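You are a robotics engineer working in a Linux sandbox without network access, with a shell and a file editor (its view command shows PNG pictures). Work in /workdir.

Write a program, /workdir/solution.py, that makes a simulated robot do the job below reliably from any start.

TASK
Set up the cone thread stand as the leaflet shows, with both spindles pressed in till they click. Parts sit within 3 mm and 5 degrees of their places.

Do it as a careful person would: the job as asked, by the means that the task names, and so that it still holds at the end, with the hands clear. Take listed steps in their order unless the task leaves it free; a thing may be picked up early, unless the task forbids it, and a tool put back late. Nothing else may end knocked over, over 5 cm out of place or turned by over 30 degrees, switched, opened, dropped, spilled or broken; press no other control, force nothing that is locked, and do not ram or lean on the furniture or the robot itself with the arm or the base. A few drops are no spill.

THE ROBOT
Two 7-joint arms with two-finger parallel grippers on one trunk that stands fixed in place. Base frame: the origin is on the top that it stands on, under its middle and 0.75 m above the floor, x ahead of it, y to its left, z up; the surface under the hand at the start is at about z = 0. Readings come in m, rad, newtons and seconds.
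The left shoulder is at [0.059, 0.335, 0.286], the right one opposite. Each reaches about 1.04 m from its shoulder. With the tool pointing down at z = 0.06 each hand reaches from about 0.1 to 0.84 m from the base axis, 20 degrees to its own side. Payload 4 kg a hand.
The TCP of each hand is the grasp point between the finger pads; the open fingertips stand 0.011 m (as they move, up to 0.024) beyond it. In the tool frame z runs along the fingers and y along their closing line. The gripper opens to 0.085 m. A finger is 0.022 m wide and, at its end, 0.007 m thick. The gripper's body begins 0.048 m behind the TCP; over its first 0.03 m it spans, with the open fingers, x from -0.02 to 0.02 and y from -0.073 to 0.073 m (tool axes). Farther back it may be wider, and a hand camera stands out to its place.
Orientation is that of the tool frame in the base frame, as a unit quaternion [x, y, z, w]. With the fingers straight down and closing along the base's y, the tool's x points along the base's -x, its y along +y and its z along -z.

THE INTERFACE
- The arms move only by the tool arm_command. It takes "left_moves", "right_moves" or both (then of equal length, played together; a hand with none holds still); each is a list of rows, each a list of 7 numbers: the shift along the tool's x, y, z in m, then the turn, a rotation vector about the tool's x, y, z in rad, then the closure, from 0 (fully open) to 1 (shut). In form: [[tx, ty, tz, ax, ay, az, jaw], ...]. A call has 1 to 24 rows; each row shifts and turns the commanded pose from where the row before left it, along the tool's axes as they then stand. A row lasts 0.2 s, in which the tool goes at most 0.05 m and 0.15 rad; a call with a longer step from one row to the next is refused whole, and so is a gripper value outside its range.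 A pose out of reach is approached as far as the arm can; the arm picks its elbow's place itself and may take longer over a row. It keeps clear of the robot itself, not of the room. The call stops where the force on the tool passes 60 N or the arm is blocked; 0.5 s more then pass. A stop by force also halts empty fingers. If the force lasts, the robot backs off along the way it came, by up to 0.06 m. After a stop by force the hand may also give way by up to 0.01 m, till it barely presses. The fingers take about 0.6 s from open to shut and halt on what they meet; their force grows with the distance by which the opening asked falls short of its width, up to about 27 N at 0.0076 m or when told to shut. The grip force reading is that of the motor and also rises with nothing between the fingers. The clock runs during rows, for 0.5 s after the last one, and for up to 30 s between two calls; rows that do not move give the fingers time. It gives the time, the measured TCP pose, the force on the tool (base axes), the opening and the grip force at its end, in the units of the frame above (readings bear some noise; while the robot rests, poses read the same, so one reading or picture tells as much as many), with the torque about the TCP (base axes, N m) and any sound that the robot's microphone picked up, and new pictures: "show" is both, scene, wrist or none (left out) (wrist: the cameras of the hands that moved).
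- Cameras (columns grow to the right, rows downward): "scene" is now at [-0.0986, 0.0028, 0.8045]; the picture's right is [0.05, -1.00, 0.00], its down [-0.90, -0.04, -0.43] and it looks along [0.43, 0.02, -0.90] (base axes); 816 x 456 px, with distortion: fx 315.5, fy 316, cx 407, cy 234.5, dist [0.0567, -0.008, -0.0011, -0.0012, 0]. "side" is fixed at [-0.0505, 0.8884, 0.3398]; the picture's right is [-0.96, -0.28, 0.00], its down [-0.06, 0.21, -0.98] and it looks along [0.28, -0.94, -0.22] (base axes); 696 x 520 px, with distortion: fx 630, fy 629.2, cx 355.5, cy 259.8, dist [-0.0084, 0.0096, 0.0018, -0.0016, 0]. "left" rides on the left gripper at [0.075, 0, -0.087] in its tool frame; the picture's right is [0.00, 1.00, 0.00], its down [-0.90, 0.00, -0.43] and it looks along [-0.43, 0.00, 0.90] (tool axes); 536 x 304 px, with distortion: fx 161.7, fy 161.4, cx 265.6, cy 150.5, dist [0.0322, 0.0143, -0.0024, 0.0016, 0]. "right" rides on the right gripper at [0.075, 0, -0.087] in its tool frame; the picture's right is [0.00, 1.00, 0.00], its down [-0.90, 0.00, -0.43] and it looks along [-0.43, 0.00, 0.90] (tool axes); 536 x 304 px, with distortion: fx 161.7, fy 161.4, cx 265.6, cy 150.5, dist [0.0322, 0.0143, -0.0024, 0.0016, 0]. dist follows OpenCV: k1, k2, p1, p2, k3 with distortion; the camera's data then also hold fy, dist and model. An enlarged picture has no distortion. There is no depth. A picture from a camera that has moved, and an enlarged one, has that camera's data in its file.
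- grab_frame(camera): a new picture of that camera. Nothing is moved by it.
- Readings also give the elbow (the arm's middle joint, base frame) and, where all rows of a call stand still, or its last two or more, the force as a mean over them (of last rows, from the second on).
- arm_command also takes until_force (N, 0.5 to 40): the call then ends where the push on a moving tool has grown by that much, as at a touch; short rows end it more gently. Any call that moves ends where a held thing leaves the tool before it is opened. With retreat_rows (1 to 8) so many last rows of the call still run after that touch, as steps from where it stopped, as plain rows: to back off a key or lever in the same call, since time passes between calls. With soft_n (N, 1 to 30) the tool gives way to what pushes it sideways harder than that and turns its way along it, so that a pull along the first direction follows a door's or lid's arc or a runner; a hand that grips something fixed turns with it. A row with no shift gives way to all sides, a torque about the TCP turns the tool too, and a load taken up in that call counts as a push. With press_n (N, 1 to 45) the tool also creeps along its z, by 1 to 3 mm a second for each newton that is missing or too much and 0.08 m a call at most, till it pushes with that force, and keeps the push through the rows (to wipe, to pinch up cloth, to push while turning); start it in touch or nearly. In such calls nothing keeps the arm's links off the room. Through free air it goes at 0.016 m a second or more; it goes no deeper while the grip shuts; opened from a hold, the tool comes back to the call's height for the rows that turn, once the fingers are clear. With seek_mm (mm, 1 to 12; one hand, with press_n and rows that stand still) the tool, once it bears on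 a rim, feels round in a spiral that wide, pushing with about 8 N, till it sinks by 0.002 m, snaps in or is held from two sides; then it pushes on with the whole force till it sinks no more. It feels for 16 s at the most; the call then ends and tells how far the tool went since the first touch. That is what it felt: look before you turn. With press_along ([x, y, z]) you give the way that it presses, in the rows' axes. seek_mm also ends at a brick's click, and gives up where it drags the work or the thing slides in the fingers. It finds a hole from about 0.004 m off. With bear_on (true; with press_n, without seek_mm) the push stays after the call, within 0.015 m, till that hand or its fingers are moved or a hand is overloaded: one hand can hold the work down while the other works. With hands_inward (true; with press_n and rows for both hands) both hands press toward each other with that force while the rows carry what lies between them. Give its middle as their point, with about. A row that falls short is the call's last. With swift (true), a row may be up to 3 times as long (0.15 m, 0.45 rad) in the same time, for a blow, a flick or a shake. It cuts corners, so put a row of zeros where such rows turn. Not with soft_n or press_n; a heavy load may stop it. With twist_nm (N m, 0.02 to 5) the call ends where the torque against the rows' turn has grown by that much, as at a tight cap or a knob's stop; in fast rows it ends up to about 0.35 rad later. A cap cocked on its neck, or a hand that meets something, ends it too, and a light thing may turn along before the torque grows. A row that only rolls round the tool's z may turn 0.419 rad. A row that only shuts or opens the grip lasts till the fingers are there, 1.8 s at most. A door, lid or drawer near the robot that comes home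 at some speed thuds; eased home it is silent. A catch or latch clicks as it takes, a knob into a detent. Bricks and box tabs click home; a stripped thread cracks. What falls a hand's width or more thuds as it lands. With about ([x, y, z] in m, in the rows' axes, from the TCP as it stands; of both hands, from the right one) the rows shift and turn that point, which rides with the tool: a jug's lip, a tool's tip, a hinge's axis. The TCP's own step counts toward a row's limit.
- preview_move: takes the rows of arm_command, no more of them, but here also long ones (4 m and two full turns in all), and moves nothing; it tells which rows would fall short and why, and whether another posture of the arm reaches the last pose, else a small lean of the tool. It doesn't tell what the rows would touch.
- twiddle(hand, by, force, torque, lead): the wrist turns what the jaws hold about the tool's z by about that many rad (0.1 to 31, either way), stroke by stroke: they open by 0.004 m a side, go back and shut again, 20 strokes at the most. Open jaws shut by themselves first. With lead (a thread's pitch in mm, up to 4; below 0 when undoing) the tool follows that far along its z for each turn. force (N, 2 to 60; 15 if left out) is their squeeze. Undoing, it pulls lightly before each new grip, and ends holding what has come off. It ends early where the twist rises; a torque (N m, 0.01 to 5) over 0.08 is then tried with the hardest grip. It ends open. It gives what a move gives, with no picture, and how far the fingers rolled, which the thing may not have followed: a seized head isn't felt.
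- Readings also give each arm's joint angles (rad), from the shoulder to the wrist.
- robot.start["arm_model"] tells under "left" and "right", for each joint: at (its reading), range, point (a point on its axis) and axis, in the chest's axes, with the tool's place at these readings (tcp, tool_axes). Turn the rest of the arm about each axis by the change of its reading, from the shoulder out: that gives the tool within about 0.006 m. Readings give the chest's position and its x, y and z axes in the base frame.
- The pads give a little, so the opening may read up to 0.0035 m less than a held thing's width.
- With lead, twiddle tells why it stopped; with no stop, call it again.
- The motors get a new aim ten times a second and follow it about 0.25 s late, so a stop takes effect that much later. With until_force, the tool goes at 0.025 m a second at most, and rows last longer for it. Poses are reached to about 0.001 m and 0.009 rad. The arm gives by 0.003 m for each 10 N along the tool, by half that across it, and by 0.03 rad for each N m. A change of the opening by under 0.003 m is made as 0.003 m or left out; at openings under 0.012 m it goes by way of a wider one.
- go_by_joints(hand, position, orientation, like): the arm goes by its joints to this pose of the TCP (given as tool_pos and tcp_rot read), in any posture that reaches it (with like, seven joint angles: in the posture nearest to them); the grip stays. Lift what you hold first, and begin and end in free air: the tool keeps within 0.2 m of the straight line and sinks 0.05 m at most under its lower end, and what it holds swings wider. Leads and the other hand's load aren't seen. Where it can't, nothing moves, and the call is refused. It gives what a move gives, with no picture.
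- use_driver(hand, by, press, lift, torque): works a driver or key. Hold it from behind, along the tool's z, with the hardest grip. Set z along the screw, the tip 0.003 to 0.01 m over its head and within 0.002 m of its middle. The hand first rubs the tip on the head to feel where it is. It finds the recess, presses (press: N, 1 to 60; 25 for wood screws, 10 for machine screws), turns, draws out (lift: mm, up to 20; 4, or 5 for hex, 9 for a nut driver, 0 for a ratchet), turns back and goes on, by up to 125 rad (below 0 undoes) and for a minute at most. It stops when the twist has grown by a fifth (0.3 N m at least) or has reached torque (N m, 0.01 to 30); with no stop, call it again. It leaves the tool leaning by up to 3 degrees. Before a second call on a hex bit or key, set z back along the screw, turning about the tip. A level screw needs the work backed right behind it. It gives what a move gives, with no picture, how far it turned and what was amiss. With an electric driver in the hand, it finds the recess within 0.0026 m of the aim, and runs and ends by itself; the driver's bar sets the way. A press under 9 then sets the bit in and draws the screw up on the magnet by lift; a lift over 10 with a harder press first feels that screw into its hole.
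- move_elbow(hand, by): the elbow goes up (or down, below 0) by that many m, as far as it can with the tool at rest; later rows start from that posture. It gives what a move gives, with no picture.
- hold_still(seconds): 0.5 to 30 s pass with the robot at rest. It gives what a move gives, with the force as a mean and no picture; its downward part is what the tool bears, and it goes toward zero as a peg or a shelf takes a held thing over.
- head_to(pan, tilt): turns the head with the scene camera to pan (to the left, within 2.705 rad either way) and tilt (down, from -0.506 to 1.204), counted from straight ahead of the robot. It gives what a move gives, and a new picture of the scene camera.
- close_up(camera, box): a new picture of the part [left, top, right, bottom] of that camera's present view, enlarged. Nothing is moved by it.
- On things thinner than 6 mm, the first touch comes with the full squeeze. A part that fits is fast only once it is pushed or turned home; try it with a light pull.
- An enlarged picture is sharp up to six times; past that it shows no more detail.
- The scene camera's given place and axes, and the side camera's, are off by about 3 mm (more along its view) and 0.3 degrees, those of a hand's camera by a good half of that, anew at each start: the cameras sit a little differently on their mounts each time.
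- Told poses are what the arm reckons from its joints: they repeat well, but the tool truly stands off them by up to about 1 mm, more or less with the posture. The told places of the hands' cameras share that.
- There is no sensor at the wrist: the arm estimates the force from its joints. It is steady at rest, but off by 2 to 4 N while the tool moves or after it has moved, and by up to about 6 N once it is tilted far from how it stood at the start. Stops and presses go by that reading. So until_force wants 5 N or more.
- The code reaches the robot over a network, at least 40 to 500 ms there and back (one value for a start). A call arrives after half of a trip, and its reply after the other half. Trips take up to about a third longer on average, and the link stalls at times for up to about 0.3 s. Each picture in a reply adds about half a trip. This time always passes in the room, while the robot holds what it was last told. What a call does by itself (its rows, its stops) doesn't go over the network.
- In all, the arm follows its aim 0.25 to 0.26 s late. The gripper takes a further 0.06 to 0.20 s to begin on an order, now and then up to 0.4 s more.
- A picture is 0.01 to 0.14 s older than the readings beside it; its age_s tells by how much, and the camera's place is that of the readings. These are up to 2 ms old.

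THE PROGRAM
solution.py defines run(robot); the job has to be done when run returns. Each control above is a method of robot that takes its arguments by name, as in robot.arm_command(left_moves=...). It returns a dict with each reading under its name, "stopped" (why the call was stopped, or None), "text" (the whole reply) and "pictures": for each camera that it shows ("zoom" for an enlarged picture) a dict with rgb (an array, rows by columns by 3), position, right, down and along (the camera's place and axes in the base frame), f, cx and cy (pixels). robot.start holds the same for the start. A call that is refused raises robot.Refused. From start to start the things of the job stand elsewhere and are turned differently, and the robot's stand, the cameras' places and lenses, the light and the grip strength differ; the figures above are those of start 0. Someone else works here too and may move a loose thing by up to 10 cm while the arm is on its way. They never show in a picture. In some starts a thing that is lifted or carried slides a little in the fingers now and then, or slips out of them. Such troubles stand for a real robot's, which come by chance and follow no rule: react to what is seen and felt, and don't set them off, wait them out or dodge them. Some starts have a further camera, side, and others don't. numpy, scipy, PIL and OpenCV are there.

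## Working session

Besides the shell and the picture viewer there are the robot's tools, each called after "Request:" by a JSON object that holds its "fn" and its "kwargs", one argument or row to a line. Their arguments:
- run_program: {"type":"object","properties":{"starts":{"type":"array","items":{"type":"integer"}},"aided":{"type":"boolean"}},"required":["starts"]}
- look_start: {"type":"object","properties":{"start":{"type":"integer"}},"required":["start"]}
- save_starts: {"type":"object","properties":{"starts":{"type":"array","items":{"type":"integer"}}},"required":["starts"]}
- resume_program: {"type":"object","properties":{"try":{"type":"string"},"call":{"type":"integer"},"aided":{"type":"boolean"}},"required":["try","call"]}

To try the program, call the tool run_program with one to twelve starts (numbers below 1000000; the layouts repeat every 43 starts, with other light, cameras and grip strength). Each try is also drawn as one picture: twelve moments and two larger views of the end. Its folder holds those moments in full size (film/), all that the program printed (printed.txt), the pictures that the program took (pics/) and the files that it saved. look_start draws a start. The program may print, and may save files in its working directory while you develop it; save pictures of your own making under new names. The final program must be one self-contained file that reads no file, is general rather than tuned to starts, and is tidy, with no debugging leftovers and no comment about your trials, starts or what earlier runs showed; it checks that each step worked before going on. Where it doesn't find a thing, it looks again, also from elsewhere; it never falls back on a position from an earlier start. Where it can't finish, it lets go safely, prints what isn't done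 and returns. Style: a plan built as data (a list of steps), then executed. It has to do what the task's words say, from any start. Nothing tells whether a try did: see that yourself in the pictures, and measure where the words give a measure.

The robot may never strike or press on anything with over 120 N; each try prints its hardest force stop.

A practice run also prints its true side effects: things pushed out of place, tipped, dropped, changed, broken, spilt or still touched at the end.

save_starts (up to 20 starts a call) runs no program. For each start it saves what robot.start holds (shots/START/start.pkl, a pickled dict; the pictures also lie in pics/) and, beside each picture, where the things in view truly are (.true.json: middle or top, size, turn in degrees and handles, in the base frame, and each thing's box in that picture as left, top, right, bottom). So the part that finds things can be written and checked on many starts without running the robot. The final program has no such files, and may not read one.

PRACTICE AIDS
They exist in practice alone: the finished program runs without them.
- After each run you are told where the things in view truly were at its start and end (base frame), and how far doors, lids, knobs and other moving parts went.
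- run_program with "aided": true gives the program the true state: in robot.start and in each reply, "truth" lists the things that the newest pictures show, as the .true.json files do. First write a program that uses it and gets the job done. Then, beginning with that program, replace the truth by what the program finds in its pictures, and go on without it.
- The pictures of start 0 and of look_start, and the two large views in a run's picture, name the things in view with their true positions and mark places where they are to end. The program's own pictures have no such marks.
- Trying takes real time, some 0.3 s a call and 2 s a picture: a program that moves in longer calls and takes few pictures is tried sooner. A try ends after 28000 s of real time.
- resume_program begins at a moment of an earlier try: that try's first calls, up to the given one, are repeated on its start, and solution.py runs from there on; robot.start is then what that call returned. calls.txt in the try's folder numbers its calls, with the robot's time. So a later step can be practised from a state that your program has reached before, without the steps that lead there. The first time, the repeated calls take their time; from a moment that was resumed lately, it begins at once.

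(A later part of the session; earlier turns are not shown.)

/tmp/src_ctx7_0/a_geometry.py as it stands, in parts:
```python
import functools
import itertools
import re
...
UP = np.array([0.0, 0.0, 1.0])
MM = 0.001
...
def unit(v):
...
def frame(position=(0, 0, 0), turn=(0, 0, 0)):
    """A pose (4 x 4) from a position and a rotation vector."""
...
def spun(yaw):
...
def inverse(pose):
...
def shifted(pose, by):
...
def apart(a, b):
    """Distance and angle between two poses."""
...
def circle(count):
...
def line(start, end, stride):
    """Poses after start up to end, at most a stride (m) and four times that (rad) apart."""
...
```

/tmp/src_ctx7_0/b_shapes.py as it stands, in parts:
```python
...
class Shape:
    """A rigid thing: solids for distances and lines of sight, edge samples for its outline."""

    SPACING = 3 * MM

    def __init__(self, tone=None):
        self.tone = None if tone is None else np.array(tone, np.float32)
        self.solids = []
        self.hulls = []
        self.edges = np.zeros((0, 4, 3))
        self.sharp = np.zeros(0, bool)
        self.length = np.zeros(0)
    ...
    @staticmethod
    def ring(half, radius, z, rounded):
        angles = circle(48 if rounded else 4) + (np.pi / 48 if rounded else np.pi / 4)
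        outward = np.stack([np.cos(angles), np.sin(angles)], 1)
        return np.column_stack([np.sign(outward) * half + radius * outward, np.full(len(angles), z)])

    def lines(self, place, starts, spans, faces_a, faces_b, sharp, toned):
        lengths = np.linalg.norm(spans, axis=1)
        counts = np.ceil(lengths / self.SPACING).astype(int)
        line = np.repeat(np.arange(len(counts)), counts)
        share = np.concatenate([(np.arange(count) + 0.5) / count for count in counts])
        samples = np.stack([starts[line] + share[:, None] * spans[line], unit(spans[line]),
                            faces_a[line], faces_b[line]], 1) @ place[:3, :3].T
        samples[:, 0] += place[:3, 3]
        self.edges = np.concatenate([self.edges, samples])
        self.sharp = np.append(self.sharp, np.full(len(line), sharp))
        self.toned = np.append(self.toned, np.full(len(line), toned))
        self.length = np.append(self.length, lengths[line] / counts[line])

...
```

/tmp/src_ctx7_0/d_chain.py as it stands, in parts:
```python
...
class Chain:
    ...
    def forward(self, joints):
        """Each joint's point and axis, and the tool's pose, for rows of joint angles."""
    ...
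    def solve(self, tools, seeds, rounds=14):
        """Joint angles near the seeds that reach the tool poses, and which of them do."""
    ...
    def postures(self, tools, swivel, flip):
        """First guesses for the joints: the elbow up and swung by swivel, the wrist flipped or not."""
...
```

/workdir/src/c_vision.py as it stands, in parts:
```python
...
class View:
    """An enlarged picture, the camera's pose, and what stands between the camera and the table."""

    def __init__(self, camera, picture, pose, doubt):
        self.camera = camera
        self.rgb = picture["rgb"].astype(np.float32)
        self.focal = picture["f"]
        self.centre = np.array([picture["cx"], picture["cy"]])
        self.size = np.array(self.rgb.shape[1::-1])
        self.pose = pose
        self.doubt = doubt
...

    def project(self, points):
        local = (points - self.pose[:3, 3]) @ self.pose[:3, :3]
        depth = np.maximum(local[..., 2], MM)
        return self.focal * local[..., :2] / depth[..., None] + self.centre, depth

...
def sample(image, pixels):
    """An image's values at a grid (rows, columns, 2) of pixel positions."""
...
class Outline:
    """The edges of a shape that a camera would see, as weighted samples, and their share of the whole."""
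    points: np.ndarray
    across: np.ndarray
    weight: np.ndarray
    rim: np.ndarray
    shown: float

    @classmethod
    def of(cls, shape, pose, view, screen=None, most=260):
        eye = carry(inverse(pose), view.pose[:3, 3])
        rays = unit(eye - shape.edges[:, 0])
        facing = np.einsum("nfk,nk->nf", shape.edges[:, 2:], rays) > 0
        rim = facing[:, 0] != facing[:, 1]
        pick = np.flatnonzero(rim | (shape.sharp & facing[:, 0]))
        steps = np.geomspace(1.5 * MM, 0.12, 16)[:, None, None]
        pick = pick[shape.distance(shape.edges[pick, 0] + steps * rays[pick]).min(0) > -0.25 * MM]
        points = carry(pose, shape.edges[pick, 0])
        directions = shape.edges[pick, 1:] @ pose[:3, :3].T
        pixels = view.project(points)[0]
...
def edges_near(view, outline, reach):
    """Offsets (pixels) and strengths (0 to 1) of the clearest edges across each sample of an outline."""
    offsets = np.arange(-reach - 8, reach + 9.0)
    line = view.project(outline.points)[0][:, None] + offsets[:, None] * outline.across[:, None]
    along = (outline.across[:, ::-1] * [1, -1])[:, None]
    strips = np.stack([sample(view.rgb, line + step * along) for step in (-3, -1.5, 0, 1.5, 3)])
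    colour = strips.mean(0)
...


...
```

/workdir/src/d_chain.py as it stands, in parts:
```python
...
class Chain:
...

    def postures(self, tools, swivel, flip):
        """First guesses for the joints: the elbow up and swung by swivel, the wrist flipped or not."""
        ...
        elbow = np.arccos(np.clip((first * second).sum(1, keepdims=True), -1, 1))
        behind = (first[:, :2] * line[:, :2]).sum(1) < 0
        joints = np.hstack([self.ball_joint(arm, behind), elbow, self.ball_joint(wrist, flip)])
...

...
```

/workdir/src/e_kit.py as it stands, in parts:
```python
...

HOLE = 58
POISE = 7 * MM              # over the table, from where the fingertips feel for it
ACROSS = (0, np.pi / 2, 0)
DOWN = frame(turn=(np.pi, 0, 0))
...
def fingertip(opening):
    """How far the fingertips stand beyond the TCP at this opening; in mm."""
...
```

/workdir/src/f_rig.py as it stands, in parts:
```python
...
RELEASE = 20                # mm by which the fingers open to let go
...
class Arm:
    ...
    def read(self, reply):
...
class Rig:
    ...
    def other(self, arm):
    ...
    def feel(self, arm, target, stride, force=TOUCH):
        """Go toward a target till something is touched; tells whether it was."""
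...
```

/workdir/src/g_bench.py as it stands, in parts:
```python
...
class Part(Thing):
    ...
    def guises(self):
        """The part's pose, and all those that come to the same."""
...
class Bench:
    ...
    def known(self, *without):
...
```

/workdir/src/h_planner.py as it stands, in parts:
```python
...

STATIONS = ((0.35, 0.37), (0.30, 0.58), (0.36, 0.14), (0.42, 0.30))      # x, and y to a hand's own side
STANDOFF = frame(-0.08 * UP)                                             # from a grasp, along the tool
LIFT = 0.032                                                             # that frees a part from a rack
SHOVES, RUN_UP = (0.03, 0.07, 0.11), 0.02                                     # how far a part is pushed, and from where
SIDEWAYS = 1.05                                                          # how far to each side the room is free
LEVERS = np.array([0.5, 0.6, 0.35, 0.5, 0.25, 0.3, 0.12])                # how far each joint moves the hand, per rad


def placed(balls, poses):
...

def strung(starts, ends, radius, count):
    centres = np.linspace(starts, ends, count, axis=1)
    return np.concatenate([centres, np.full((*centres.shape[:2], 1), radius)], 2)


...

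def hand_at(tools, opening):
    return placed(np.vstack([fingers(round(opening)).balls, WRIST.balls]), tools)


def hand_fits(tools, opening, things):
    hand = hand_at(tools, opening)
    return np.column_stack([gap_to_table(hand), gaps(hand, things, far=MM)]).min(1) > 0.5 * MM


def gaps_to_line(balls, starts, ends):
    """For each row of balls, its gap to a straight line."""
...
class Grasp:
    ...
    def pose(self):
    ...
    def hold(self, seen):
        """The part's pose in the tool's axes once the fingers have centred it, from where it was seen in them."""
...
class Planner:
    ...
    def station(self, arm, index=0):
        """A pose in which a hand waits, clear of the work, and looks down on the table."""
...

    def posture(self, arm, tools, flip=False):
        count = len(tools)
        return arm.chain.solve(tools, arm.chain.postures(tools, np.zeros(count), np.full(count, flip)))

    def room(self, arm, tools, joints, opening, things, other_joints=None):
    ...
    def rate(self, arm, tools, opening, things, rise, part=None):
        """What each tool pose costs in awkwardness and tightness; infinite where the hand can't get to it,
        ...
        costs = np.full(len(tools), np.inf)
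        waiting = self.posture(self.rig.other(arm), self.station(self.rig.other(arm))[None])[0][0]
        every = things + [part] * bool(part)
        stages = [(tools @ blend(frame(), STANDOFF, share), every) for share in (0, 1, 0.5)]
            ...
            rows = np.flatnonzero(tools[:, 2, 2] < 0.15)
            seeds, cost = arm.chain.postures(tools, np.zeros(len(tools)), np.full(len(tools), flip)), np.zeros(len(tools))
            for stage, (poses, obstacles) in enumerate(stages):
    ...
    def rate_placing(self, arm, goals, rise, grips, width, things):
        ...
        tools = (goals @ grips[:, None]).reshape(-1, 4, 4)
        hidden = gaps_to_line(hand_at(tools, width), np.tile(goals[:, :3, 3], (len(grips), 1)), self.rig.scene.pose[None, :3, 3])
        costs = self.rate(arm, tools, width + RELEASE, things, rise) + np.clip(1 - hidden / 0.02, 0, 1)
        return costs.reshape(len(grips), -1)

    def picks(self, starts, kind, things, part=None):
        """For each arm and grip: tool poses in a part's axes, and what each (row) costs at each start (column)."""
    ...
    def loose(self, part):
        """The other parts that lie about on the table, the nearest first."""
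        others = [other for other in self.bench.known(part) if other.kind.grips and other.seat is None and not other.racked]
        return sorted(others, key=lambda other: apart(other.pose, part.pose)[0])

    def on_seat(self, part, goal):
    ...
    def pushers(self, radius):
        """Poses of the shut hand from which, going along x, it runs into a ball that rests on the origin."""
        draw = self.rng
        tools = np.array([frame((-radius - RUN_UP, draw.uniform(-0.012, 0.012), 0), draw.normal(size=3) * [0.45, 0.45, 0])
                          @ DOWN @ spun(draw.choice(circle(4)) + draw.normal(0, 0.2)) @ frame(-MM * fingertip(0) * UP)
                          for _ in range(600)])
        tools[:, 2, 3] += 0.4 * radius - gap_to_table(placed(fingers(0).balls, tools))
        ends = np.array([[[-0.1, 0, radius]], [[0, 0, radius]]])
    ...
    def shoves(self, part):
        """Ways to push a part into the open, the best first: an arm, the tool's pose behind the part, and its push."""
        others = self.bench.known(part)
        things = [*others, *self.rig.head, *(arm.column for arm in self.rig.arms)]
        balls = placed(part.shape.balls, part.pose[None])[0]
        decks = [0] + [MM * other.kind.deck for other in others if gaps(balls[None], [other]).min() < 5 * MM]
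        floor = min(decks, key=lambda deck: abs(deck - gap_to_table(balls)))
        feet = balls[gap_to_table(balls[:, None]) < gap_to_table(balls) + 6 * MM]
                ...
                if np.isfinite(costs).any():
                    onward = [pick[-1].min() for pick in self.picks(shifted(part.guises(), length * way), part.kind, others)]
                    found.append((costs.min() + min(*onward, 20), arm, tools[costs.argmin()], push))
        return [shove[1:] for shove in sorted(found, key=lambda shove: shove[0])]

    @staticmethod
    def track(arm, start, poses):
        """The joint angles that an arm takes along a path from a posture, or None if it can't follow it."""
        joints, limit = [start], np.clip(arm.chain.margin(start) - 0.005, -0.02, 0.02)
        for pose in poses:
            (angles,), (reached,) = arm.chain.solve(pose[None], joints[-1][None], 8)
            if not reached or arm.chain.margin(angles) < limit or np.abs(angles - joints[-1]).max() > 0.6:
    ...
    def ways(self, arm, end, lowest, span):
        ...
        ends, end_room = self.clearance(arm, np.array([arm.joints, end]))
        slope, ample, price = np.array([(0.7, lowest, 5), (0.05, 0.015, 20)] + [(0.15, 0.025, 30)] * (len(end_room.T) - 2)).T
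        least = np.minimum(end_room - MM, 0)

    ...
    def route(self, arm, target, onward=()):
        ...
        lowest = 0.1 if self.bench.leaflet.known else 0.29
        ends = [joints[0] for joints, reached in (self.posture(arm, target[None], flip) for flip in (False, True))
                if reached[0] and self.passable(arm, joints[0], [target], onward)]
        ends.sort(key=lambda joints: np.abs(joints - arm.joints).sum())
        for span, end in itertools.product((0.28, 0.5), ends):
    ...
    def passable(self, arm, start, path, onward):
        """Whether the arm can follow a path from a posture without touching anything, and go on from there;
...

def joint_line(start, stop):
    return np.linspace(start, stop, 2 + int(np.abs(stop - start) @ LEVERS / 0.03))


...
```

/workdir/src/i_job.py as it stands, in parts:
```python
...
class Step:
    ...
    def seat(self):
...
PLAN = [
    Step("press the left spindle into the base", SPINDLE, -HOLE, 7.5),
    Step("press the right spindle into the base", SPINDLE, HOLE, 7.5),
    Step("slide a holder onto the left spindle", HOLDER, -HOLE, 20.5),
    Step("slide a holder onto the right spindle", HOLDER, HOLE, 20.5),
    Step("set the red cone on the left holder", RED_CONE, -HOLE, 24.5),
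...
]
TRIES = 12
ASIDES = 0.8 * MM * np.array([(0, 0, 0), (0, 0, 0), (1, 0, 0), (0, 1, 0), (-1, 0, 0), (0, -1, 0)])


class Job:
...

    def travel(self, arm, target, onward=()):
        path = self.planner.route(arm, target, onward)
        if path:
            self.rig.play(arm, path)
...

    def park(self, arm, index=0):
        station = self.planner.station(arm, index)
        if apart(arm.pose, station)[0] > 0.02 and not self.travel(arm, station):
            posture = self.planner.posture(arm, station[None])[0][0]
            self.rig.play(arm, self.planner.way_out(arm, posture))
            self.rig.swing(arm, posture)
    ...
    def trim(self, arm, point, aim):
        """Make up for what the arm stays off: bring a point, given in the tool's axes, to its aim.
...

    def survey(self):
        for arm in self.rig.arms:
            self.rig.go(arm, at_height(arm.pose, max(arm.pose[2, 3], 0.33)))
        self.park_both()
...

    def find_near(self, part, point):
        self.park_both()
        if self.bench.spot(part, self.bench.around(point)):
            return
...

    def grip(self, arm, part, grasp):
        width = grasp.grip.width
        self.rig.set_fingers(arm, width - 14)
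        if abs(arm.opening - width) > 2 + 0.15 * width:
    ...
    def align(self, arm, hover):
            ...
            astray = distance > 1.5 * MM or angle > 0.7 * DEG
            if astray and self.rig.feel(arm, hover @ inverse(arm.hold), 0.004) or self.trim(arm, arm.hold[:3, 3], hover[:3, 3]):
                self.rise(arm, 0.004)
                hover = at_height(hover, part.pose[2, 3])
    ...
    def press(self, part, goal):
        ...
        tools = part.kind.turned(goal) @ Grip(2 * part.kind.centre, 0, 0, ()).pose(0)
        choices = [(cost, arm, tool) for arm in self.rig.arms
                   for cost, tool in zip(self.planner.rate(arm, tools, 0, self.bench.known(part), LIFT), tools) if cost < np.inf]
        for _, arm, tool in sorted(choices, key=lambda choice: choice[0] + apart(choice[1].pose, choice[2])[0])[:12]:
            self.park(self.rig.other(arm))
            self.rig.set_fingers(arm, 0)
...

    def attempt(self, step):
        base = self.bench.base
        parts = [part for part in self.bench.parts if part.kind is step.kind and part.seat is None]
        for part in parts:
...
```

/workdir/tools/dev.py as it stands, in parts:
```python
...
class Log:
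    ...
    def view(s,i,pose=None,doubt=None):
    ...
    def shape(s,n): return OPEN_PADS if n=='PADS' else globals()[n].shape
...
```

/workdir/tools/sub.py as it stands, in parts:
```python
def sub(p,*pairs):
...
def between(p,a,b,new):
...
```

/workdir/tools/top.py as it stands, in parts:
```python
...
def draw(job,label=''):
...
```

```bash
cd /workdir && python3 - <<'E'
exec(open('/workdir/tools/sub.py').read())
sub('src/a_geometry.py',
('''import functools
''','''"""Sets up the cone thread stand as its leaflet shows: spindles, holders, cones, mast.

Things are found by fitting the outlines of their shapes to enlarged pictures. For each step of PLAN, a grasp and
a path are chosen that keep clear of all of them; the part is measured against the base, felt into its seat and
checked there. A step that goes wrong is tried anew from what is then seen.

Poses are 4 x 4 matrices in the base frame, in m; shapes and finger openings are given in mm.
"""
import functools
'''))
between('src/d_chain.py','    def postures(','        hinge =','''    def postures(self, tools, flip):
        """First guesses for the joints: the elbow up, the wrist flipped or not."""
        points, axes, rest = (each[0] for each in self.forward(np.zeros(7)))
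        upper, fore, hand = np.diff([*points[1::2, 2], rest[2, 3]])
        to_wrist = tools[:, :3, 3] - hand * tools[:, :3, 2] - self.shoulder
        reach = np.clip(np.linalg.norm(to_wrist, axis=1, keepdims=True), upper - fore + 0.01, upper + fore - 0.001)
        way = unit(to_wrist)
        bulge = np.cross(way, unit(np.cross(UP, way)))
        along = (upper ** 2 - fore ** 2 + reach ** 2) / (2 * reach)
        first = (along * way + np.sqrt(upper ** 2 - along ** 2) * bulge) / upper
        second = (reach * way - upper * first) / fore
''')
sub('src/d_chain.py',("(first[:, :2] * line[:, :2])","(first[:, :2] * way[:, :2])"))
sub('src/b_shapes.py',
('''    def ring(half, radius, z, rounded):
''','''    def ring(half, radius, z, rounded):
        """The corners of a rectangle widened by a radius, at a height."""
'''),
('''    def lines(self, place, starts, spans, faces_a, faces_b, sharp, toned):
''','''    def lines(self, place, starts, spans, faces_a, faces_b, sharp, toned):
        """Add samples along straight edges: a point, the edge's direction and the normals of its two faces."""
'''),
("        line = np.repeat(np.arange(len(counts)), counts)","        edge = np.repeat(np.arange(len(counts)), counts)"),
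("starts[line] + share[:, None] * spans[line], unit(spans[line]),","starts[edge] + share[:, None] * spans[edge], unit(spans[edge]),"),
("faces_a[line], faces_b[line]]","faces_a[edge], faces_b[edge]]"),
("np.full(len(line), sharp)","np.full(len(edge), sharp)"),("np.full(len(line), toned)","np.full(len(edge), toned)"),
("lengths[line] / counts[line]","lengths[edge] / counts[edge]"),
('''    """A rigid thing: solids for distances and lines of sight, edge samples for its outline."""
''','''    """A rigid thing: solids for distances and lines of sight, edge samples for its outline.
    Its tone is the mix of log red, green and blue of which it has more than what lies round it."""
'''))
sub('src/c_vision.py',
("    line = view.project(outline.points)[0][:, None] + offsets","    scans = view.project(outline.points)[0][:, None] + offsets"),
("sample(view.rgb, line + step * along)","sample(view.rgb, scans + step * along)"),
('''    """An enlarged picture, the camera's pose, and what stands between the camera and the table."""
''','''    """An enlarged picture, the camera's pose and how far that may be off (`doubt`), and for each pixel the depth
    behind which the robot hides everything (`screen`)."""
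'''),
('''    def project(self, points):
''','''    def project(self, points):
        """Where points lie in the picture, and their depths."""
'''),
('''    @classmethod
    def of(cls, shape, pose, view, screen=None, most=260):
''','''    @classmethod
    def of(cls, shape, pose, view, screen=None, most=260):
        """The outline of a shape at a pose, in so many samples at most, but for what a screen hides."""
'''))
sub('src/h_planner.py',
('''STATIONS = ((0.35, 0.37), (0.30, 0.58), (0.36, 0.14), (0.42, 0.30))      # x, and y to a hand's own side
STANDOFF = frame(-0.08 * UP)                                             # from a grasp, along the tool
LIFT = 0.032                                                             # that frees a part from a rack
SHOVES, RUN_UP = (0.03, 0.07, 0.11), 0.02                                     # how far a part is pushed, and from where
SIDEWAYS = 1.05                                                          # how far to each side the room is free
LEVERS = np.array([0.5, 0.6, 0.35, 0.5, 0.25, 0.3, 0.12])                # how far each joint moves the hand, per rad
''','''STATIONS = ((0.35, 0.37), (0.30, 0.58), (0.36, 0.14), (0.42, 0.30))     # x, and y to a hand's own side
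STANDOFF = frame(-0.08 * UP)                                            # from a grasp, along the tool
LIFT = 0.032                                                            # that frees a part from a rack
SHOVES = (0.03, 0.07, 0.11)                                             # how far a part may be pushed
RUN_UP = 0.02                                                           # from how far behind it
SIDEWAYS = 1.05                                                         # how far to each side the room is free
LEVERS = np.array([0.5, 0.6, 0.35, 0.5, 0.25, 0.3, 0.12])               # how far each joint moves the hand, per rad
'''),
('''def strung(starts, ends, radius, count):
''','''def strung(starts, ends, radius, count):
    """A row of balls from each start to its end."""
'''),
('''def hand_at(tools, opening):
''','''def hand_at(tools, opening):
    """The balls that stand in for a hand, at each of many poses."""
'''),
('''def hand_fits(tools, opening, things):
''','''def hand_fits(tools, opening, things):
    """At which of many poses a hand is clear of the table and of some things."""
'''),
('''    def posture(self, arm, tools, flip=False):
        count = len(tools)
        return arm.chain.solve(tools, arm.chain.postures(tools, np.zeros(count), np.full(count, flip)))
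''','''    @staticmethod
    def posture(arm, tool, flip=False):
        """The joint angles with which an arm reaches a pose, elbow up, and whether it does."""
        (joints,), (reached,) = arm.chain.solve(tool[None], arm.chain.postures(tool[None], flip))
        return joints, reached
'''),
('''        waiting = self.posture(self.rig.other(arm), self.station(self.rig.other(arm))[None])[0][0]
''','''        waiting, _ = self.posture(self.rig.other(arm), self.station(self.rig.other(arm)))
'''),
("seeds, cost = arm.chain.postures(tools, np.zeros(len(tools)), np.full(len(tools), flip)), np.zeros(len(tools))","seeds, cost = arm.chain.postures(tools, flip), np.zeros(len(tools))"),
('''        hidden = gaps_to_line(hand_at(tools, width), np.tile(goals[:, :3, 3], (len(grips), 1)), self.rig.scene.pose[None, :3, 3])
        costs = self.rate(arm, tools, width + RELEASE, things, rise) + np.clip(1 - hidden / 0.02, 0, 1)
''','''        spots, eye = np.tile(goals[:, :3, 3], (len(grips), 1)), self.rig.scene.pose[None, :3, 3]
        hidden = np.clip(1 - gaps_to_line(hand_at(tools, width), spots, eye) / 0.02, 0, 1)
        costs = self.rate(arm, tools, width + RELEASE, things, rise) + hidden
'''),
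('''        others = [other for other in self.bench.known(part) if other.kind.grips and other.seat is None and not other.racked]
''','''        others = [other for other in self.bench.known(part)
                  if other.kind.grips and other.seat is None and not other.racked]
'''),
('''        draw = self.rng
        tools = np.array([frame((-radius - RUN_UP, draw.uniform(-0.012, 0.012), 0), draw.normal(size=3) * [0.45, 0.45, 0])
                          @ DOWN @ spun(draw.choice(circle(4)) + draw.normal(0, 0.2)) @ frame(-MM * fingertip(0) * UP)
                          for _ in range(600)])
''','''        def drawn():
            tip = frame((-radius - RUN_UP, self.rng.uniform(-0.012, 0.012), 0), self.rng.normal(0, [0.45, 0.45, 0]))
            roll = self.rng.choice(circle(4)) + self.rng.normal(0, 0.2)
            return tip @ DOWN @ spun(roll) @ frame(-MM * fingertip(0) * UP)

        tools = np.array([drawn() for _ in range(600)])
'''),
('''                    onward = [pick[-1].min() for pick in self.picks(shifted(part.guises(), length * way), part.kind, others)]
                    found.append((costs.min() + min(*onward, 20), arm, tools[costs.argmin()], push))
''','''                    picks = self.picks(shifted(part.guises(), length * way), part.kind, others)
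                    onward = min(20, *(pick[-1].min() for pick in picks))
                    found.append((costs.min() + onward, arm, tools[costs.argmin()], push))
'''),
('''        slope, ample, price = np.array([(0.7, lowest, 5), (0.05, 0.015, 20)] + [(0.15, 0.025, 30)] * (len(end_room.T) - 2)).T
''','''        to_table, to_body, to_thing = (0.7, lowest, 5), (0.05, 0.015, 20), (0.15, 0.025, 30)
        slope, ample, price = np.transpose([to_table, to_body] + [to_thing] * (end_room.shape[1] - 2))
'''),
('''        ends = [joints[0] for joints, reached in (self.posture(arm, target[None], flip) for flip in (False, True))
                if reached[0] and self.passable(arm, joints[0], [target], onward)]
''','''        ends = [joints for joints, reached in (self.posture(arm, target, flip) for flip in (False, True))
                if reached and self.passable(arm, joints, [target], onward)]
'''),
('''def joint_line(start, stop):
''','''def joint_line(start, stop):
    """Postures from one straight to another, closely spaced."""
'''))
sub('src/i_job.py',
('''            posture = self.planner.posture(arm, station[None])[0][0]
''','''            posture, _ = self.planner.posture(arm, station)
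'''),
('''            if astray and self.rig.feel(arm, hover @ inverse(arm.hold), 0.004) or self.trim(arm, arm.hold[:3, 3], hover[:3, 3]):
''','''            touched = astray and self.rig.feel(arm, hover @ inverse(arm.hold), 0.004)
            if touched or self.trim(arm, arm.hold[:3, 3], hover[:3, 3]):
'''),
('''        choices = [(cost, arm, tool) for arm in self.rig.arms
                   for cost, tool in zip(self.planner.rate(arm, tools, 0, self.bench.known(part), LIFT), tools) if cost < np.inf]
        for _, arm, tool in sorted(choices, key=lambda choice: choice[0] + apart(choice[1].pose, choice[2])[0])[:12]:
''','''        others = self.bench.known(part)
        choices = [(cost + apart(arm.pose, tool)[0], arm, tool) for arm in self.rig.arms
                   for cost, tool in zip(self.planner.rate(arm, tools, 0, others, LIFT), tools) if cost < np.inf]
        for _, arm, tool in sorted(choices, key=lambda choice: choice[0])[:12]:
'''),
('''    def travel(self, arm, target, onward=()):
''','''    def travel(self, arm, target, onward=()):
        """Take a hand to a pose by a clear path; tells whether there was one."""
'''),
('''    def park(self, arm, index=0):
''','''    def park(self, arm, index=0):
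        """Take a hand to one of its stations, and open it unless it holds something."""
'''),
('''    def survey(self):
''','''    def survey(self):
        """Take the hands out of the way and find everything."""
'''),
('''    def find_near(self, part, point):
''','''    def find_near(self, part, point):
        """Look for a part round a point, from the stations and then from right above."""
'''),
('''    def grip(self, arm, part, grasp):
''','''    def grip(self, arm, part, grasp):
        """Shut the fingers on a part and check that they hold it."""
'''),
('''    def attempt(self, step):
''','''    def attempt(self, step):
        """Go on with a step from how things stand; raises Trouble unless its part ends on its seat."""
'''),
('''TRIES = 12
ASIDES = 0.8 * MM * np.array([(0, 0, 0), (0, 0, 0), (1, 0, 0), (0, 1, 0), (-1, 0, 0), (0, -1, 0)])
''','''TRIES = 12      # for each step
ASIDES = 0.8 * MM * np.array([(0, 0, 0), (0, 0, 0), (1, 0, 0), (0, 1, 0), (-1, 0, 0), (0, -1, 0)])      # aims at a seat
'''))
sub('src/e_kit.py',("HOLE = 58\n","HOLE = 58                   # mm from the middle of the base to each spindle\n"))
E
awk 'length>120 && !/# DEV$/ {print FILENAME":"FNR": "$0}' src/*.py; grep -n "posture(\|postures(" src/*.py tools/*.py; cat tools/inject.py; (OMP_NUM_THREADS=1 timeout 500 python3 tools/kin.py plain 1 5 16 32 -v; OMP_NUM_THREADS=1 timeout 300 python3 tools/kin.py roll:red_cone 21 23 7 0 -v) 2>&1 | cut -c1-260
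```

```text
src/d_chain.py:54:    def postures(self, tools, flip):
src/h_planner.py:104:    def posture(arm, tool, flip=False):
src/h_planner.py:106:        (joints,), (reached,) = arm.chain.solve(tool[None], arm.chain.postures(tool[None], flip))
src/h_planner.py:125:        waiting, _ = self.posture(self.rig.other(arm), self.station(self.rig.other(arm)))
src/h_planner.py:131:            seeds, cost = arm.chain.postures(tools, flip), np.zeros(len(tools))
src/h_planner.py:336:        ends = [joints for joints, reached in (self.posture(arm, target, flip) for flip in (False, True))
src/i_job.py:52:            posture, _ = self.planner.posture(arm, station)
tools/case.py:16:        arm.pose=job.planner.station(arm);arm.joints=job.planner.posture(arm,arm.pose[None])[0][0]
tools/top.py:8:    for arm in job.rig.arms: arm.pose=job.planner.station(arm);arm.joints=job.planner.posture(arm,arm.pose[None])[0][0]
tools/why.py:17:            j,ok=self.posture(arm,target[None],flip)
_call3 = Rig.call
def _call4(self, control, **kw):
    r = _call3(self, control, **kw)
    if r.get("truth"): self.truth = r["truth"]
    return r
Rig.call = _call4
_bring = Job.bring
_DROPPED = set()
def _bring2(self, arm, goals, rise):
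    part, rig, pl = arm.part, self.rig, self.planner
    if part.name in _DROPPED or part.name not in INJECT or rise == LIFT: return _bring(self, arm, goals, rise)
    _DROPPED.add(part.name)
    self.park(rig.other(arm))
    rng = np.random.default_rng(int(abs(rig.robot.start["left_tool_pos"][0]) * 1e4) + len(_DROPPED) + SEED)
    g = pl.placings(arm, goals, rise)[0]
    path = pl.route(arm, shifted(g @ inverse(arm.hold), rise * UP))
    k = int(len(path) * rng.uniform(0.15, 0.8)); rows = rig.rows(arm, path[:k + 2])
    for row in rows[max(k - 2, 0):]: row[6] = 1 - min(arm.gripped + 20, 85) / 85
    arm.part = None; arm.asked = min(arm.gripped + 20, 85)
    for f in range(0, len(rows), 24): rig.call("arm_command", **{arm.name + "_moves": rows[f:f + 24]})
    part.pose = arm.pose @ arm.hold; part.known = False
    raise Trouble("INJECTED drop of " + part.name)
Job.bring = _bring2
_spot = Bench.spot
def _spot2(self, part, views):
    ok = _spot(self, part, views)
    if part.name in _DROPPED:
        t = [(t["centre"], t["tilt"]) for t in self.rig.call("grab_frame", camera="scene").get("truth") or [] if part.name.split()[-1] in t["name"] and "board" not in t["name"]]
        trace("  spot", part.name, ok, np.round(part.middle()[:3, 3], 3), round(lean_of(part.pose) / DEG), t)
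    return ok
Bench.spot = _spot2
1/0 plain cpu 14 rows 568 gap 6.8 mast@attempt.insert.bring.travel | [l spindle tilt 15 cost 0.9]; [l spindle tilt 15 cost 0.5]; [l holder tilt 29 cost 2.8]; [l holder tilt 29 cost 3.2]; [r red cone tilt 34 cost 1.5]; [r blue cone tilt 29 cost 1.3]; [r mast ti
5/0 plain cpu 15 rows 712 gap 1.6 self@take.close_in.feel.go | [l spindle tilt 15 cost 0.9]; [l spindle tilt 15 cost 1.0]; [l holder tilt 29 cost 2.0]; [r holder tilt 29 cost 3.8]; [r red cone tilt 45 cost 1.6]; [l blue cone tilt 80 cost 11.0]; [r mast tilt 15
16/0 plain cpu 27 rows 880 gap 7.0 base@attempt.insert.lower.go | [r spindle tilt 29 cost 1.9]; [r spindle tilt 29 cost 1.1]; [r holder tilt 45 cost 3.8]; [l holder tilt 29 cost 3.0]; [r blue cone tilt 45 cost 1.8]; the blue cone had to be moved first; [r red 
32/0 plain cpu 27 rows 873 gap 7.0 base@attempt.insert.lower.go | [l spindle tilt 0 cost 1.2]; [l spindle tilt 0 cost 1.4]; [r holder tilt 29 cost 2.7]; [r holder tilt 29 cost 2.8]; [r red cone tilt 125 cost 4.0]; the red cone had to be moved first; [r red con
ok 4 of 4
21/0 roll:red_cone cpu 9 rows 259 gap 10.7 holder@attempt.insert.lower.go | [r red cone tilt 29 cost 1.0]; >red cone [ 0.38 -0.47] lean 95; slipped; [r red cone tilt 45 cost 2.4]
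23/0 roll:red_cone cpu 14 rows 349 gap 0.5 red cone@shove.shove.feel.go | [r red cone tilt 29 cost 0.9]; >red cone [ 0.31 -0.43] lean 96; slipped; SHOVE True 20; the red cone had to be moved first; [r red cone tilt 45 cost 6.2]
0/0 roll:red_cone cpu 12 rows 419 gap 6.5 mast board@take.close_in.feel.go | [l red cone tilt 15 cost 2.8]; >red cone [ 0.15 -0.27] lean 96; slipped; [r red cone tilt 140 cost 5.1]; the red cone had to be moved first; [r red cone tilt 65 cost 3.7]
7/0 roll:red_cone cpu 18 rows 496 gap 0.5 red cone@shove.shove.feel.go | [r red cone tilt 45 cost 2.6]; >red cone [0.1  0.11] lean 96; slipped; SHOVE True 29; the red cone had to be moved first; SHOVE True 29; the red cone had to be moved first; [r red cone ti
ok 4 of 4
```

```bash
cd /workdir && ./build.sh dev && wc solution.py && cat build.sh && ls src tools
```

```text
2060 solution.py
  2060  12731 105628 solution.py
#!/bin/bash
# build.sh [dev] [extra tail] -> solution.py
cd /workdir
if [ "$1" = dev ]; then cat src/*.py tools/tail_dev.py $2 > solution.py; else cat src/*.py | grep -v '# DEV$' > solution.py; fi
python3 -m py_compile solution.py && wc -l solution.py
src:
a_geometry.py
b_shapes.py
c_vision.py
d_chain.py
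e_kit.py
f_rig.py
g_bench.py
h_planner.py
i_job.py

tools:
cal.py
case.py
dev.py
drops.py
exp_drop.py
gt.pkl
inject.py
kin.py
lay.py
merits.py
mkresume.py
mont.py
sf.py
sub.py
t.sh
tail_dev.py
top.py
tr.py
tune.py
why.py
```

Request:
{"fn": "run_program", "kwargs": {
  "starts": [54,63,85,86,87,88]
}}

```text
start 54: the program ran to its end; ended at 608 s after 406 calls; force stops 0; side effects: none; picture: runs/028_start54/film.png
truly, at the start (base frame, m): thread stand base middle [0.183, -0.18, 0.017], turned 104.0 degrees; cone holder middle [0.222, 0.054, 0.027], turned 61.0 degrees; thread cone middle [0.185, -0.482, 0.051], turned 10.0 degrees; cone holder middle [0.3, -0.011, 0.027], turned 63.0 degrees; thread cone middle [0.277, -0.411, 0.051], turned 115.0 degrees; guide mast middle [0.334, -0.439, 0.121], turned -87.0 degrees; spindle middle [0.31, 0.085, 0.051], turned -90.0 degrees; spindle middle [0.31, 0.035, 0.051], turned -90.0 degrees; thread stand leaflet middle [0.521, -0.252, 0.133], turned -95.0 degrees; spindle board middle [0.255, 0.035, 0.012], turned -90.0 degrees; thread cone board middle [0.274, -0.442, 0.017], turned -87.0 degrees
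truly, at the end (base frame, m): thread stand base middle [0.184, -0.18, 0.017], turned 104.0 degrees; cone holder middle [0.169, -0.123, 0.039], turned 13.0 degrees; thread cone middle [0.196, -0.236, 0.067], turned 38.0 degrees; cone holder middle [0.197, -0.236, 0.039], turned 31.0 degrees; thread cone middle [0.169, -0.124, 0.067], turned -56.0 degrees; guide mast middle [0.184, -0.18, 0.12], turned 104.0 degrees; spindle middle [0.17, -0.124, 0.05], turned -164.0 degrees; spindle middle [0.197, -0.236, 0.05], turned -166.0 degrees; doll quilt middle [0.384, 0.264, 0.021], its own corners [[0.357, 0.3, 0.001], [0.293, 0.168, 0.013], [0.444, 0.176, 0.001], [0.398, 0.353, 0.005]], 28% lying open; thread cone board middle [0.274, -0.442, 0.017], turned -87.0 degrees; thread stand leaflet middle [0.521, -0.252, 0.133], turned -95.0 degrees
done: press the left spindle into the base
press the right spindle into the base: the spindle is not home
done: press the right spindle into the base
done: slide a holder onto the left spindle
done: slide a holder onto the right spindle
done: set the red cone on the left holder
done: set the blue cone on the right holder
done: stand the mast in its socket, eyes over the cones

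start 63: the program ran to its end; ended at 347 s after 313 calls; force stops 0; side effects: none; picture: runs/028_start63/film.png
truly, at the start (base frame, m): thread stand base middle [0.263, 0.158, 0.017], turned 155.0 degrees; cone holder middle [0.25, 0.383, 0.027], turned -159.0 degrees; thread cone middle [0.092, -0.213, 0.043], turned 144.0 degrees; cone holder middle [0.149, 0.331, 0.019], turned -164.0 degrees; thread cone middle [0.216, -0.001, 0.051], turned -176.0 degrees; guide mast middle [0.304, -0.076, 0.121], turned -90.0 degrees; spindle middle [0.294, 0.445, 0.051], turned -71.0 degrees; spindle middle [0.31, 0.398, 0.051], turned -71.0 degrees; thread stand leaflet middle [0.518, 0.079, 0.133], turned -85.0 degrees; doll quilt middle [0.384, 0.614, 0.021], its own corners [[0.357, 0.65, 0.001], [0.293, 0.518, 0.013], [0.444, 0.526, 0.001], [0.398, 0.703, 0.005]], 28% lying open; spindle board middle [0.258, 0.38, 0.012], turned -71.0 degrees; thread cone board middle [0.244, -0.076, 0.017], turned -90.0 degrees
truly, at the end (base frame, m): thread stand base middle [0.263, 0.158, 0.017], turned 155.0 degrees; cone holder middle [0.315, 0.133, 0.039], turned -126.0 degrees; thread cone middle [0.315, 0.133, 0.067], turned 118.0 degrees; cone holder middle [0.211, 0.183, 0.039], turned -146.0 degrees; thread cone middle [0.211, 0.183, 0.067], turned 143.0 degrees; guide mast middle [0.263, 0.158, 0.12], turned -25.0 degrees; spindle middle [0.315, 0.133, 0.05], turned -161.0 degrees; spindle middle [0.211, 0.183, 0.05], turned -115.0 degrees; doll quilt middle [0.384, 0.614, 0.021], its own corners [[0.357, 0.65, 0.001], [0.293, 0.518, 0.013], [0.444, 0.526, 0.001], [0.398, 0.703, 0.005]], 28% lying open; spindle board middle [0.258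, 0.38, 0.012], turned -71.0 degrees
done: press the left spindle into the base
done: press the right spindle into the base
done: slide a holder onto the left spindle
done: slide a holder onto the right spindle
done: set the red cone on the left holder
done: set the blue cone on the right holder
done: stand the mast in its socket, eyes over the cones

start 85: the program ran to its end; ended at 521 s after 336 calls; force stops 0; side effects: none; picture: runs/028_start85/film.png
truly, at the start (base frame, m): thread stand base middle [0.275, -0.024, 0.017], turned -34.0 degrees; cone holder middle [0.206, 0.213, 0.024], turned -161.0 degrees; thread cone middle [0.147, -0.289, 0.023], turned 96.0 degrees; cone holder middle [0.226, 0.138, 0.023], turned -73.0 degrees; thread cone middle [0.318, -0.219, 0.051], turned 31.0 degrees; guide mast middle [0.379, -0.255, 0.121], turned -92.0 degrees; spindle middle [0.363, 0.296, 0.051], turned -87.0 degrees; spindle middle [0.366, 0.246, 0.051], turned -87.0 degrees; thread stand leaflet middle [0.575, 0.006, 0.133], turned -91.0 degrees; thread cone board middle [0.32, -0.253, 0.017], turned -92.0 degrees; spindle board middle [0.311, 0.243, 0.012], turned -87.0 degrees
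truly, at the end (base frame, m): thread stand base middle [0.275, -0.024, 0.017], turned -34.0 degrees; cone holder middle [0.323, -0.056, 0.039], turned -170.0 degrees; thread cone middle [0.228, 0.008, 0.067], turned 58.0 degrees; cone holder middle [0.227, 0.009, 0.039], turned -147.0 degrees; thread cone middle [0.323, -0.056, 0.067], turned -48.0 degrees; guide mast middle [0.275, -0.024, 0.12], turned -34.0 degrees; spindle middle [0.323, -0.056, 0.05], turned -139.0 degrees; spindle middle [0.227, 0.009, 0.05], turned -108.0 degrees; doll quilt middle [0.434, 0.464, 0.021], its own corners [[0.407, 0.5, 0.001], [0.343, 0.368, 0.013], [0.494, 0.375, 0.001], [0.448, 0.553, 0.005]], 28% lying open; thread cone board middle [0.319, -0.253, 0.017], turned -92.0 degrees; spindle board middle [0.311, 0.243, 0.012], turned -87.0 degrees
done: press the left spindle into the base
done: press the right spindle into the base
done: slide a holder onto the left spindle
done: slide a holder onto the right spindle
set the red cone on the left holder: the red cone had to be moved first
done: set the red cone on the left holder
done: set the blue cone on the right holder
done: stand the mast in its socket, eyes over the cones

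start 86: the program ran to its end; ended at 387 s after 314 calls; force stops 0; side effects: none; picture: runs/028_start86/film.png
truly, at the start (base frame, m): thread stand base middle [0.286, 0.059, 0.017], turned -107.0 degrees; cone holder middle [0.176, 0.29, 0.027], turned 155.0 degrees; thread cone middle [0.069, -0.235, 0.043], turned 147.0 degrees; cone holder middle [0.288, 0.242, 0.027], turned -79.0 degrees; thread cone middle [0.254, -0.159, 0.051], turned -34.0 degrees; guide mast middle [0.315, -0.195, 0.121], turned -90.0 degrees; spindle middle [0.31, 0.335, 0.051], turned -90.0 degrees; spindle middle [0.31, 0.285, 0.051], turned -90.0 degrees; thread stand leaflet middle [0.533, 0.166, 0.133], turned -89.0 degrees; thread cone board middle [0.255, -0.195, 0.017], turned -90.0 degrees; spindle board middle [0.255, 0.285, 0.012], turned -90.0 degrees
truly, at the end (base frame, m): thread stand base middle [0.286, 0.059, 0.017], turned -107.0 degrees; cone holder middle [0.27, 0.003, 0.039], turned -177.0 degrees; thread cone middle [0.303, 0.115, 0.067], turned 116.0 degrees; cone holder middle [0.303, 0.114, 0.039], turned -95.0 degrees; thread cone middle [0.269, 0.003, 0.067], turned -111.0 degrees; guide mast middle [0.286, 0.059, 0.12], turned -107.0 degrees; spindle middle [0.303, 0.115, 0.05], turned 178.0 degrees; spindle middle [0.269, 0.003, 0.05], turned -77.0 degrees; doll quilt middle [0.384, 0.514, 0.021], its own corners [[0.357, 0.55, 0.001], [0.293, 0.418, 0.013], [0.444, 0.426, 0.001], [0.398, 0.603, 0.005]], 28% lying open; spindle board middle [0.255, 0.285, 0.012], turned -90.0 degrees; thread stand leaflet middle [0.533, 0.166, 0.133], turned -89.0 degrees; thread cone board middle [0.255, -0.195, 0.017], turned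 -90.0 degrees
done: press the left spindle into the base
done: press the right spindle into the base
done: slide a holder onto the left spindle
done: slide a holder onto the right spindle
done: set the red cone on the left holder
done: set the blue cone on the right holder
done: stand the mast in its socket, eyes over the cones

start 87: the program ran to its end; ended at 416 s after 319 calls; force stops 0; side effects: none; picture: runs/028_start87/film.png
truly, at the start (base frame, m): thread stand base middle [0.313, -0.012, 0.017], turned -18.0 degrees; cone holder middle [0.295, 0.307, 0.027], turned -86.0 degrees; thread cone middle [0.251, -0.332, 0.051], turned 102.0 degrees; cone holder middle [0.217, 0.177, 0.027], turned -97.0 degrees; thread cone middle [0.287, -0.197, 0.051], turned 25.0 degrees; guide mast middle [0.36, -0.247, 0.121], turned -88.0 degrees; spindle middle [0.36, 0.285, 0.051], turned -90.0 degrees; spindle middle [0.36, 0.235, 0.051], turned -90.0 degrees; thread stand leaflet middle [0.551, -0.081, 0.133], turned -89.0 degrees; thread cone board middle [0.3, -0.248, 0.017], turned -88.0 degrees; spindle board middle [0.305, 0.235, 0.012], turned -90.0 degrees
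truly, at the end (base frame, m): thread stand base middle [0.313, -0.012, 0.017], turned -18.0 degrees; cone holder middle [0.369, -0.03, 0.039], turned -134.0 degrees; thread cone middle [0.258, 0.005, 0.067], turned 144.0 degrees; cone holder middle [0.258, 0.005, 0.039], turned -40.0 degrees; thread cone middle [0.369, -0.031, 0.067], turned -53.0 degrees; guide mast middle [0.313, -0.012, 0.12], turned -18.0 degrees; spindle middle [0.369, -0.03, 0.05], turned -168.0 degrees; spindle middle [0.258, 0.005, 0.05], turned -93.0 degrees; doll quilt middle [0.434, 0.464, 0.021], its own corners [[0.407, 0.5, 0.001], [0.343, 0.368, 0.013], [0.494, 0.375, 0.001], [0.448, 0.553, 0.005]], 28% lying open; thread cone board middle [0.3, -0.248, 0.017], turned -88.0 degrees; spindle board middle [0.305, 0.235, 0.012], turned -90.0 degrees; thread stand leaflet middle [0.551, -0.081, 0.133], turned -89.0 degrees
done: press the left spindle into the base
done: press the right spindle into the base
done: slide a holder onto the left spindle
done: slide a holder onto the right spindle
done: set the red cone on the left holder
done: set the blue cone on the right holder
done: stand the mast in its socket, eyes over the cones

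start 88: the program ran to its end; ended at 351 s after 302 calls; force stops 0; side effects: none; picture: runs/028_start88/film.png
truly, at the start (base frame, m): thread stand base middle [0.246, 0.015, 0.017], turned -72.0 degrees; cone holder middle [0.373, 0.146, 0.019], turned -145.0 degrees; thread cone middle [0.193, -0.362, 0.043], turned -68.0 degrees; cone holder middle [0.302, 0.302, 0.027], turned -7.0 degrees; thread cone middle [0.318, -0.164, 0.051], turned 105.0 degrees; guide mast middle [0.377, -0.228, 0.121], turned -84.0 degrees; spindle middle [0.362, 0.322, 0.051], turned -81.0 degrees; spindle middle [0.37, 0.273, 0.051], turned -81.0 degrees; thread stand leaflet middle [0.569, 0.096, 0.133], turned -92.0 degrees; spindle board middle [0.316, 0.264, 0.012], turned -81.0 degrees; thread cone board middle [0.317, -0.233, 0.017], turned -84.0 degrees; doll quilt middle [0.434, 0.464, 0.021], its own corners [[0.407, 0.5, 0.001], [0.343, 0.368, 0.013], [0.494, 0.375, 0.001], [0.448, 0.553, 0.005]], 28% lying open
truly, at the end (base frame, m): thread stand base middle [0.246, 0.015, 0.017], turned -72.0 degrees; cone holder middle [0.228, 0.07, 0.039], turned -66.0 degrees; thread cone middle [0.228, 0.071, 0.067], turned -49.0 degrees; cone holder middle [0.264, -0.04, 0.039], turned -18.0 degrees; thread cone middle [0.263, -0.04, 0.067], turned 18.0 degrees; guide mast middle [0.246, 0.015, 0.12], turned -72.0 degrees; spindle middle [0.264, -0.04, 0.05], turned -86.0 degrees; spindle middle [0.228, 0.07, 0.05], turned -87.0 degrees; doll quilt middle [0.434, 0.464, 0.021], its own corners [[0.407, 0.5, 0.001], [0.343, 0.368, 0.013], [0.494, 0.375, 0.001], [0.448, 0.553, 0.005]], 28% lying open; spindle board middle [0.315, 0.264,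 0.012], turned -81.0 degrees; thread cone board middle [0.317, -0.233, 0.017], turned -84.0 degrees
done: press the left spindle into the base
done: press the right spindle into the base
done: slide a holder onto the left spindle
done: slide a holder onto the right spindle
done: set the red cone on the left holder
done: set the blue cone on the right holder
done: stand the mast in its socket, eyes over the cones
```

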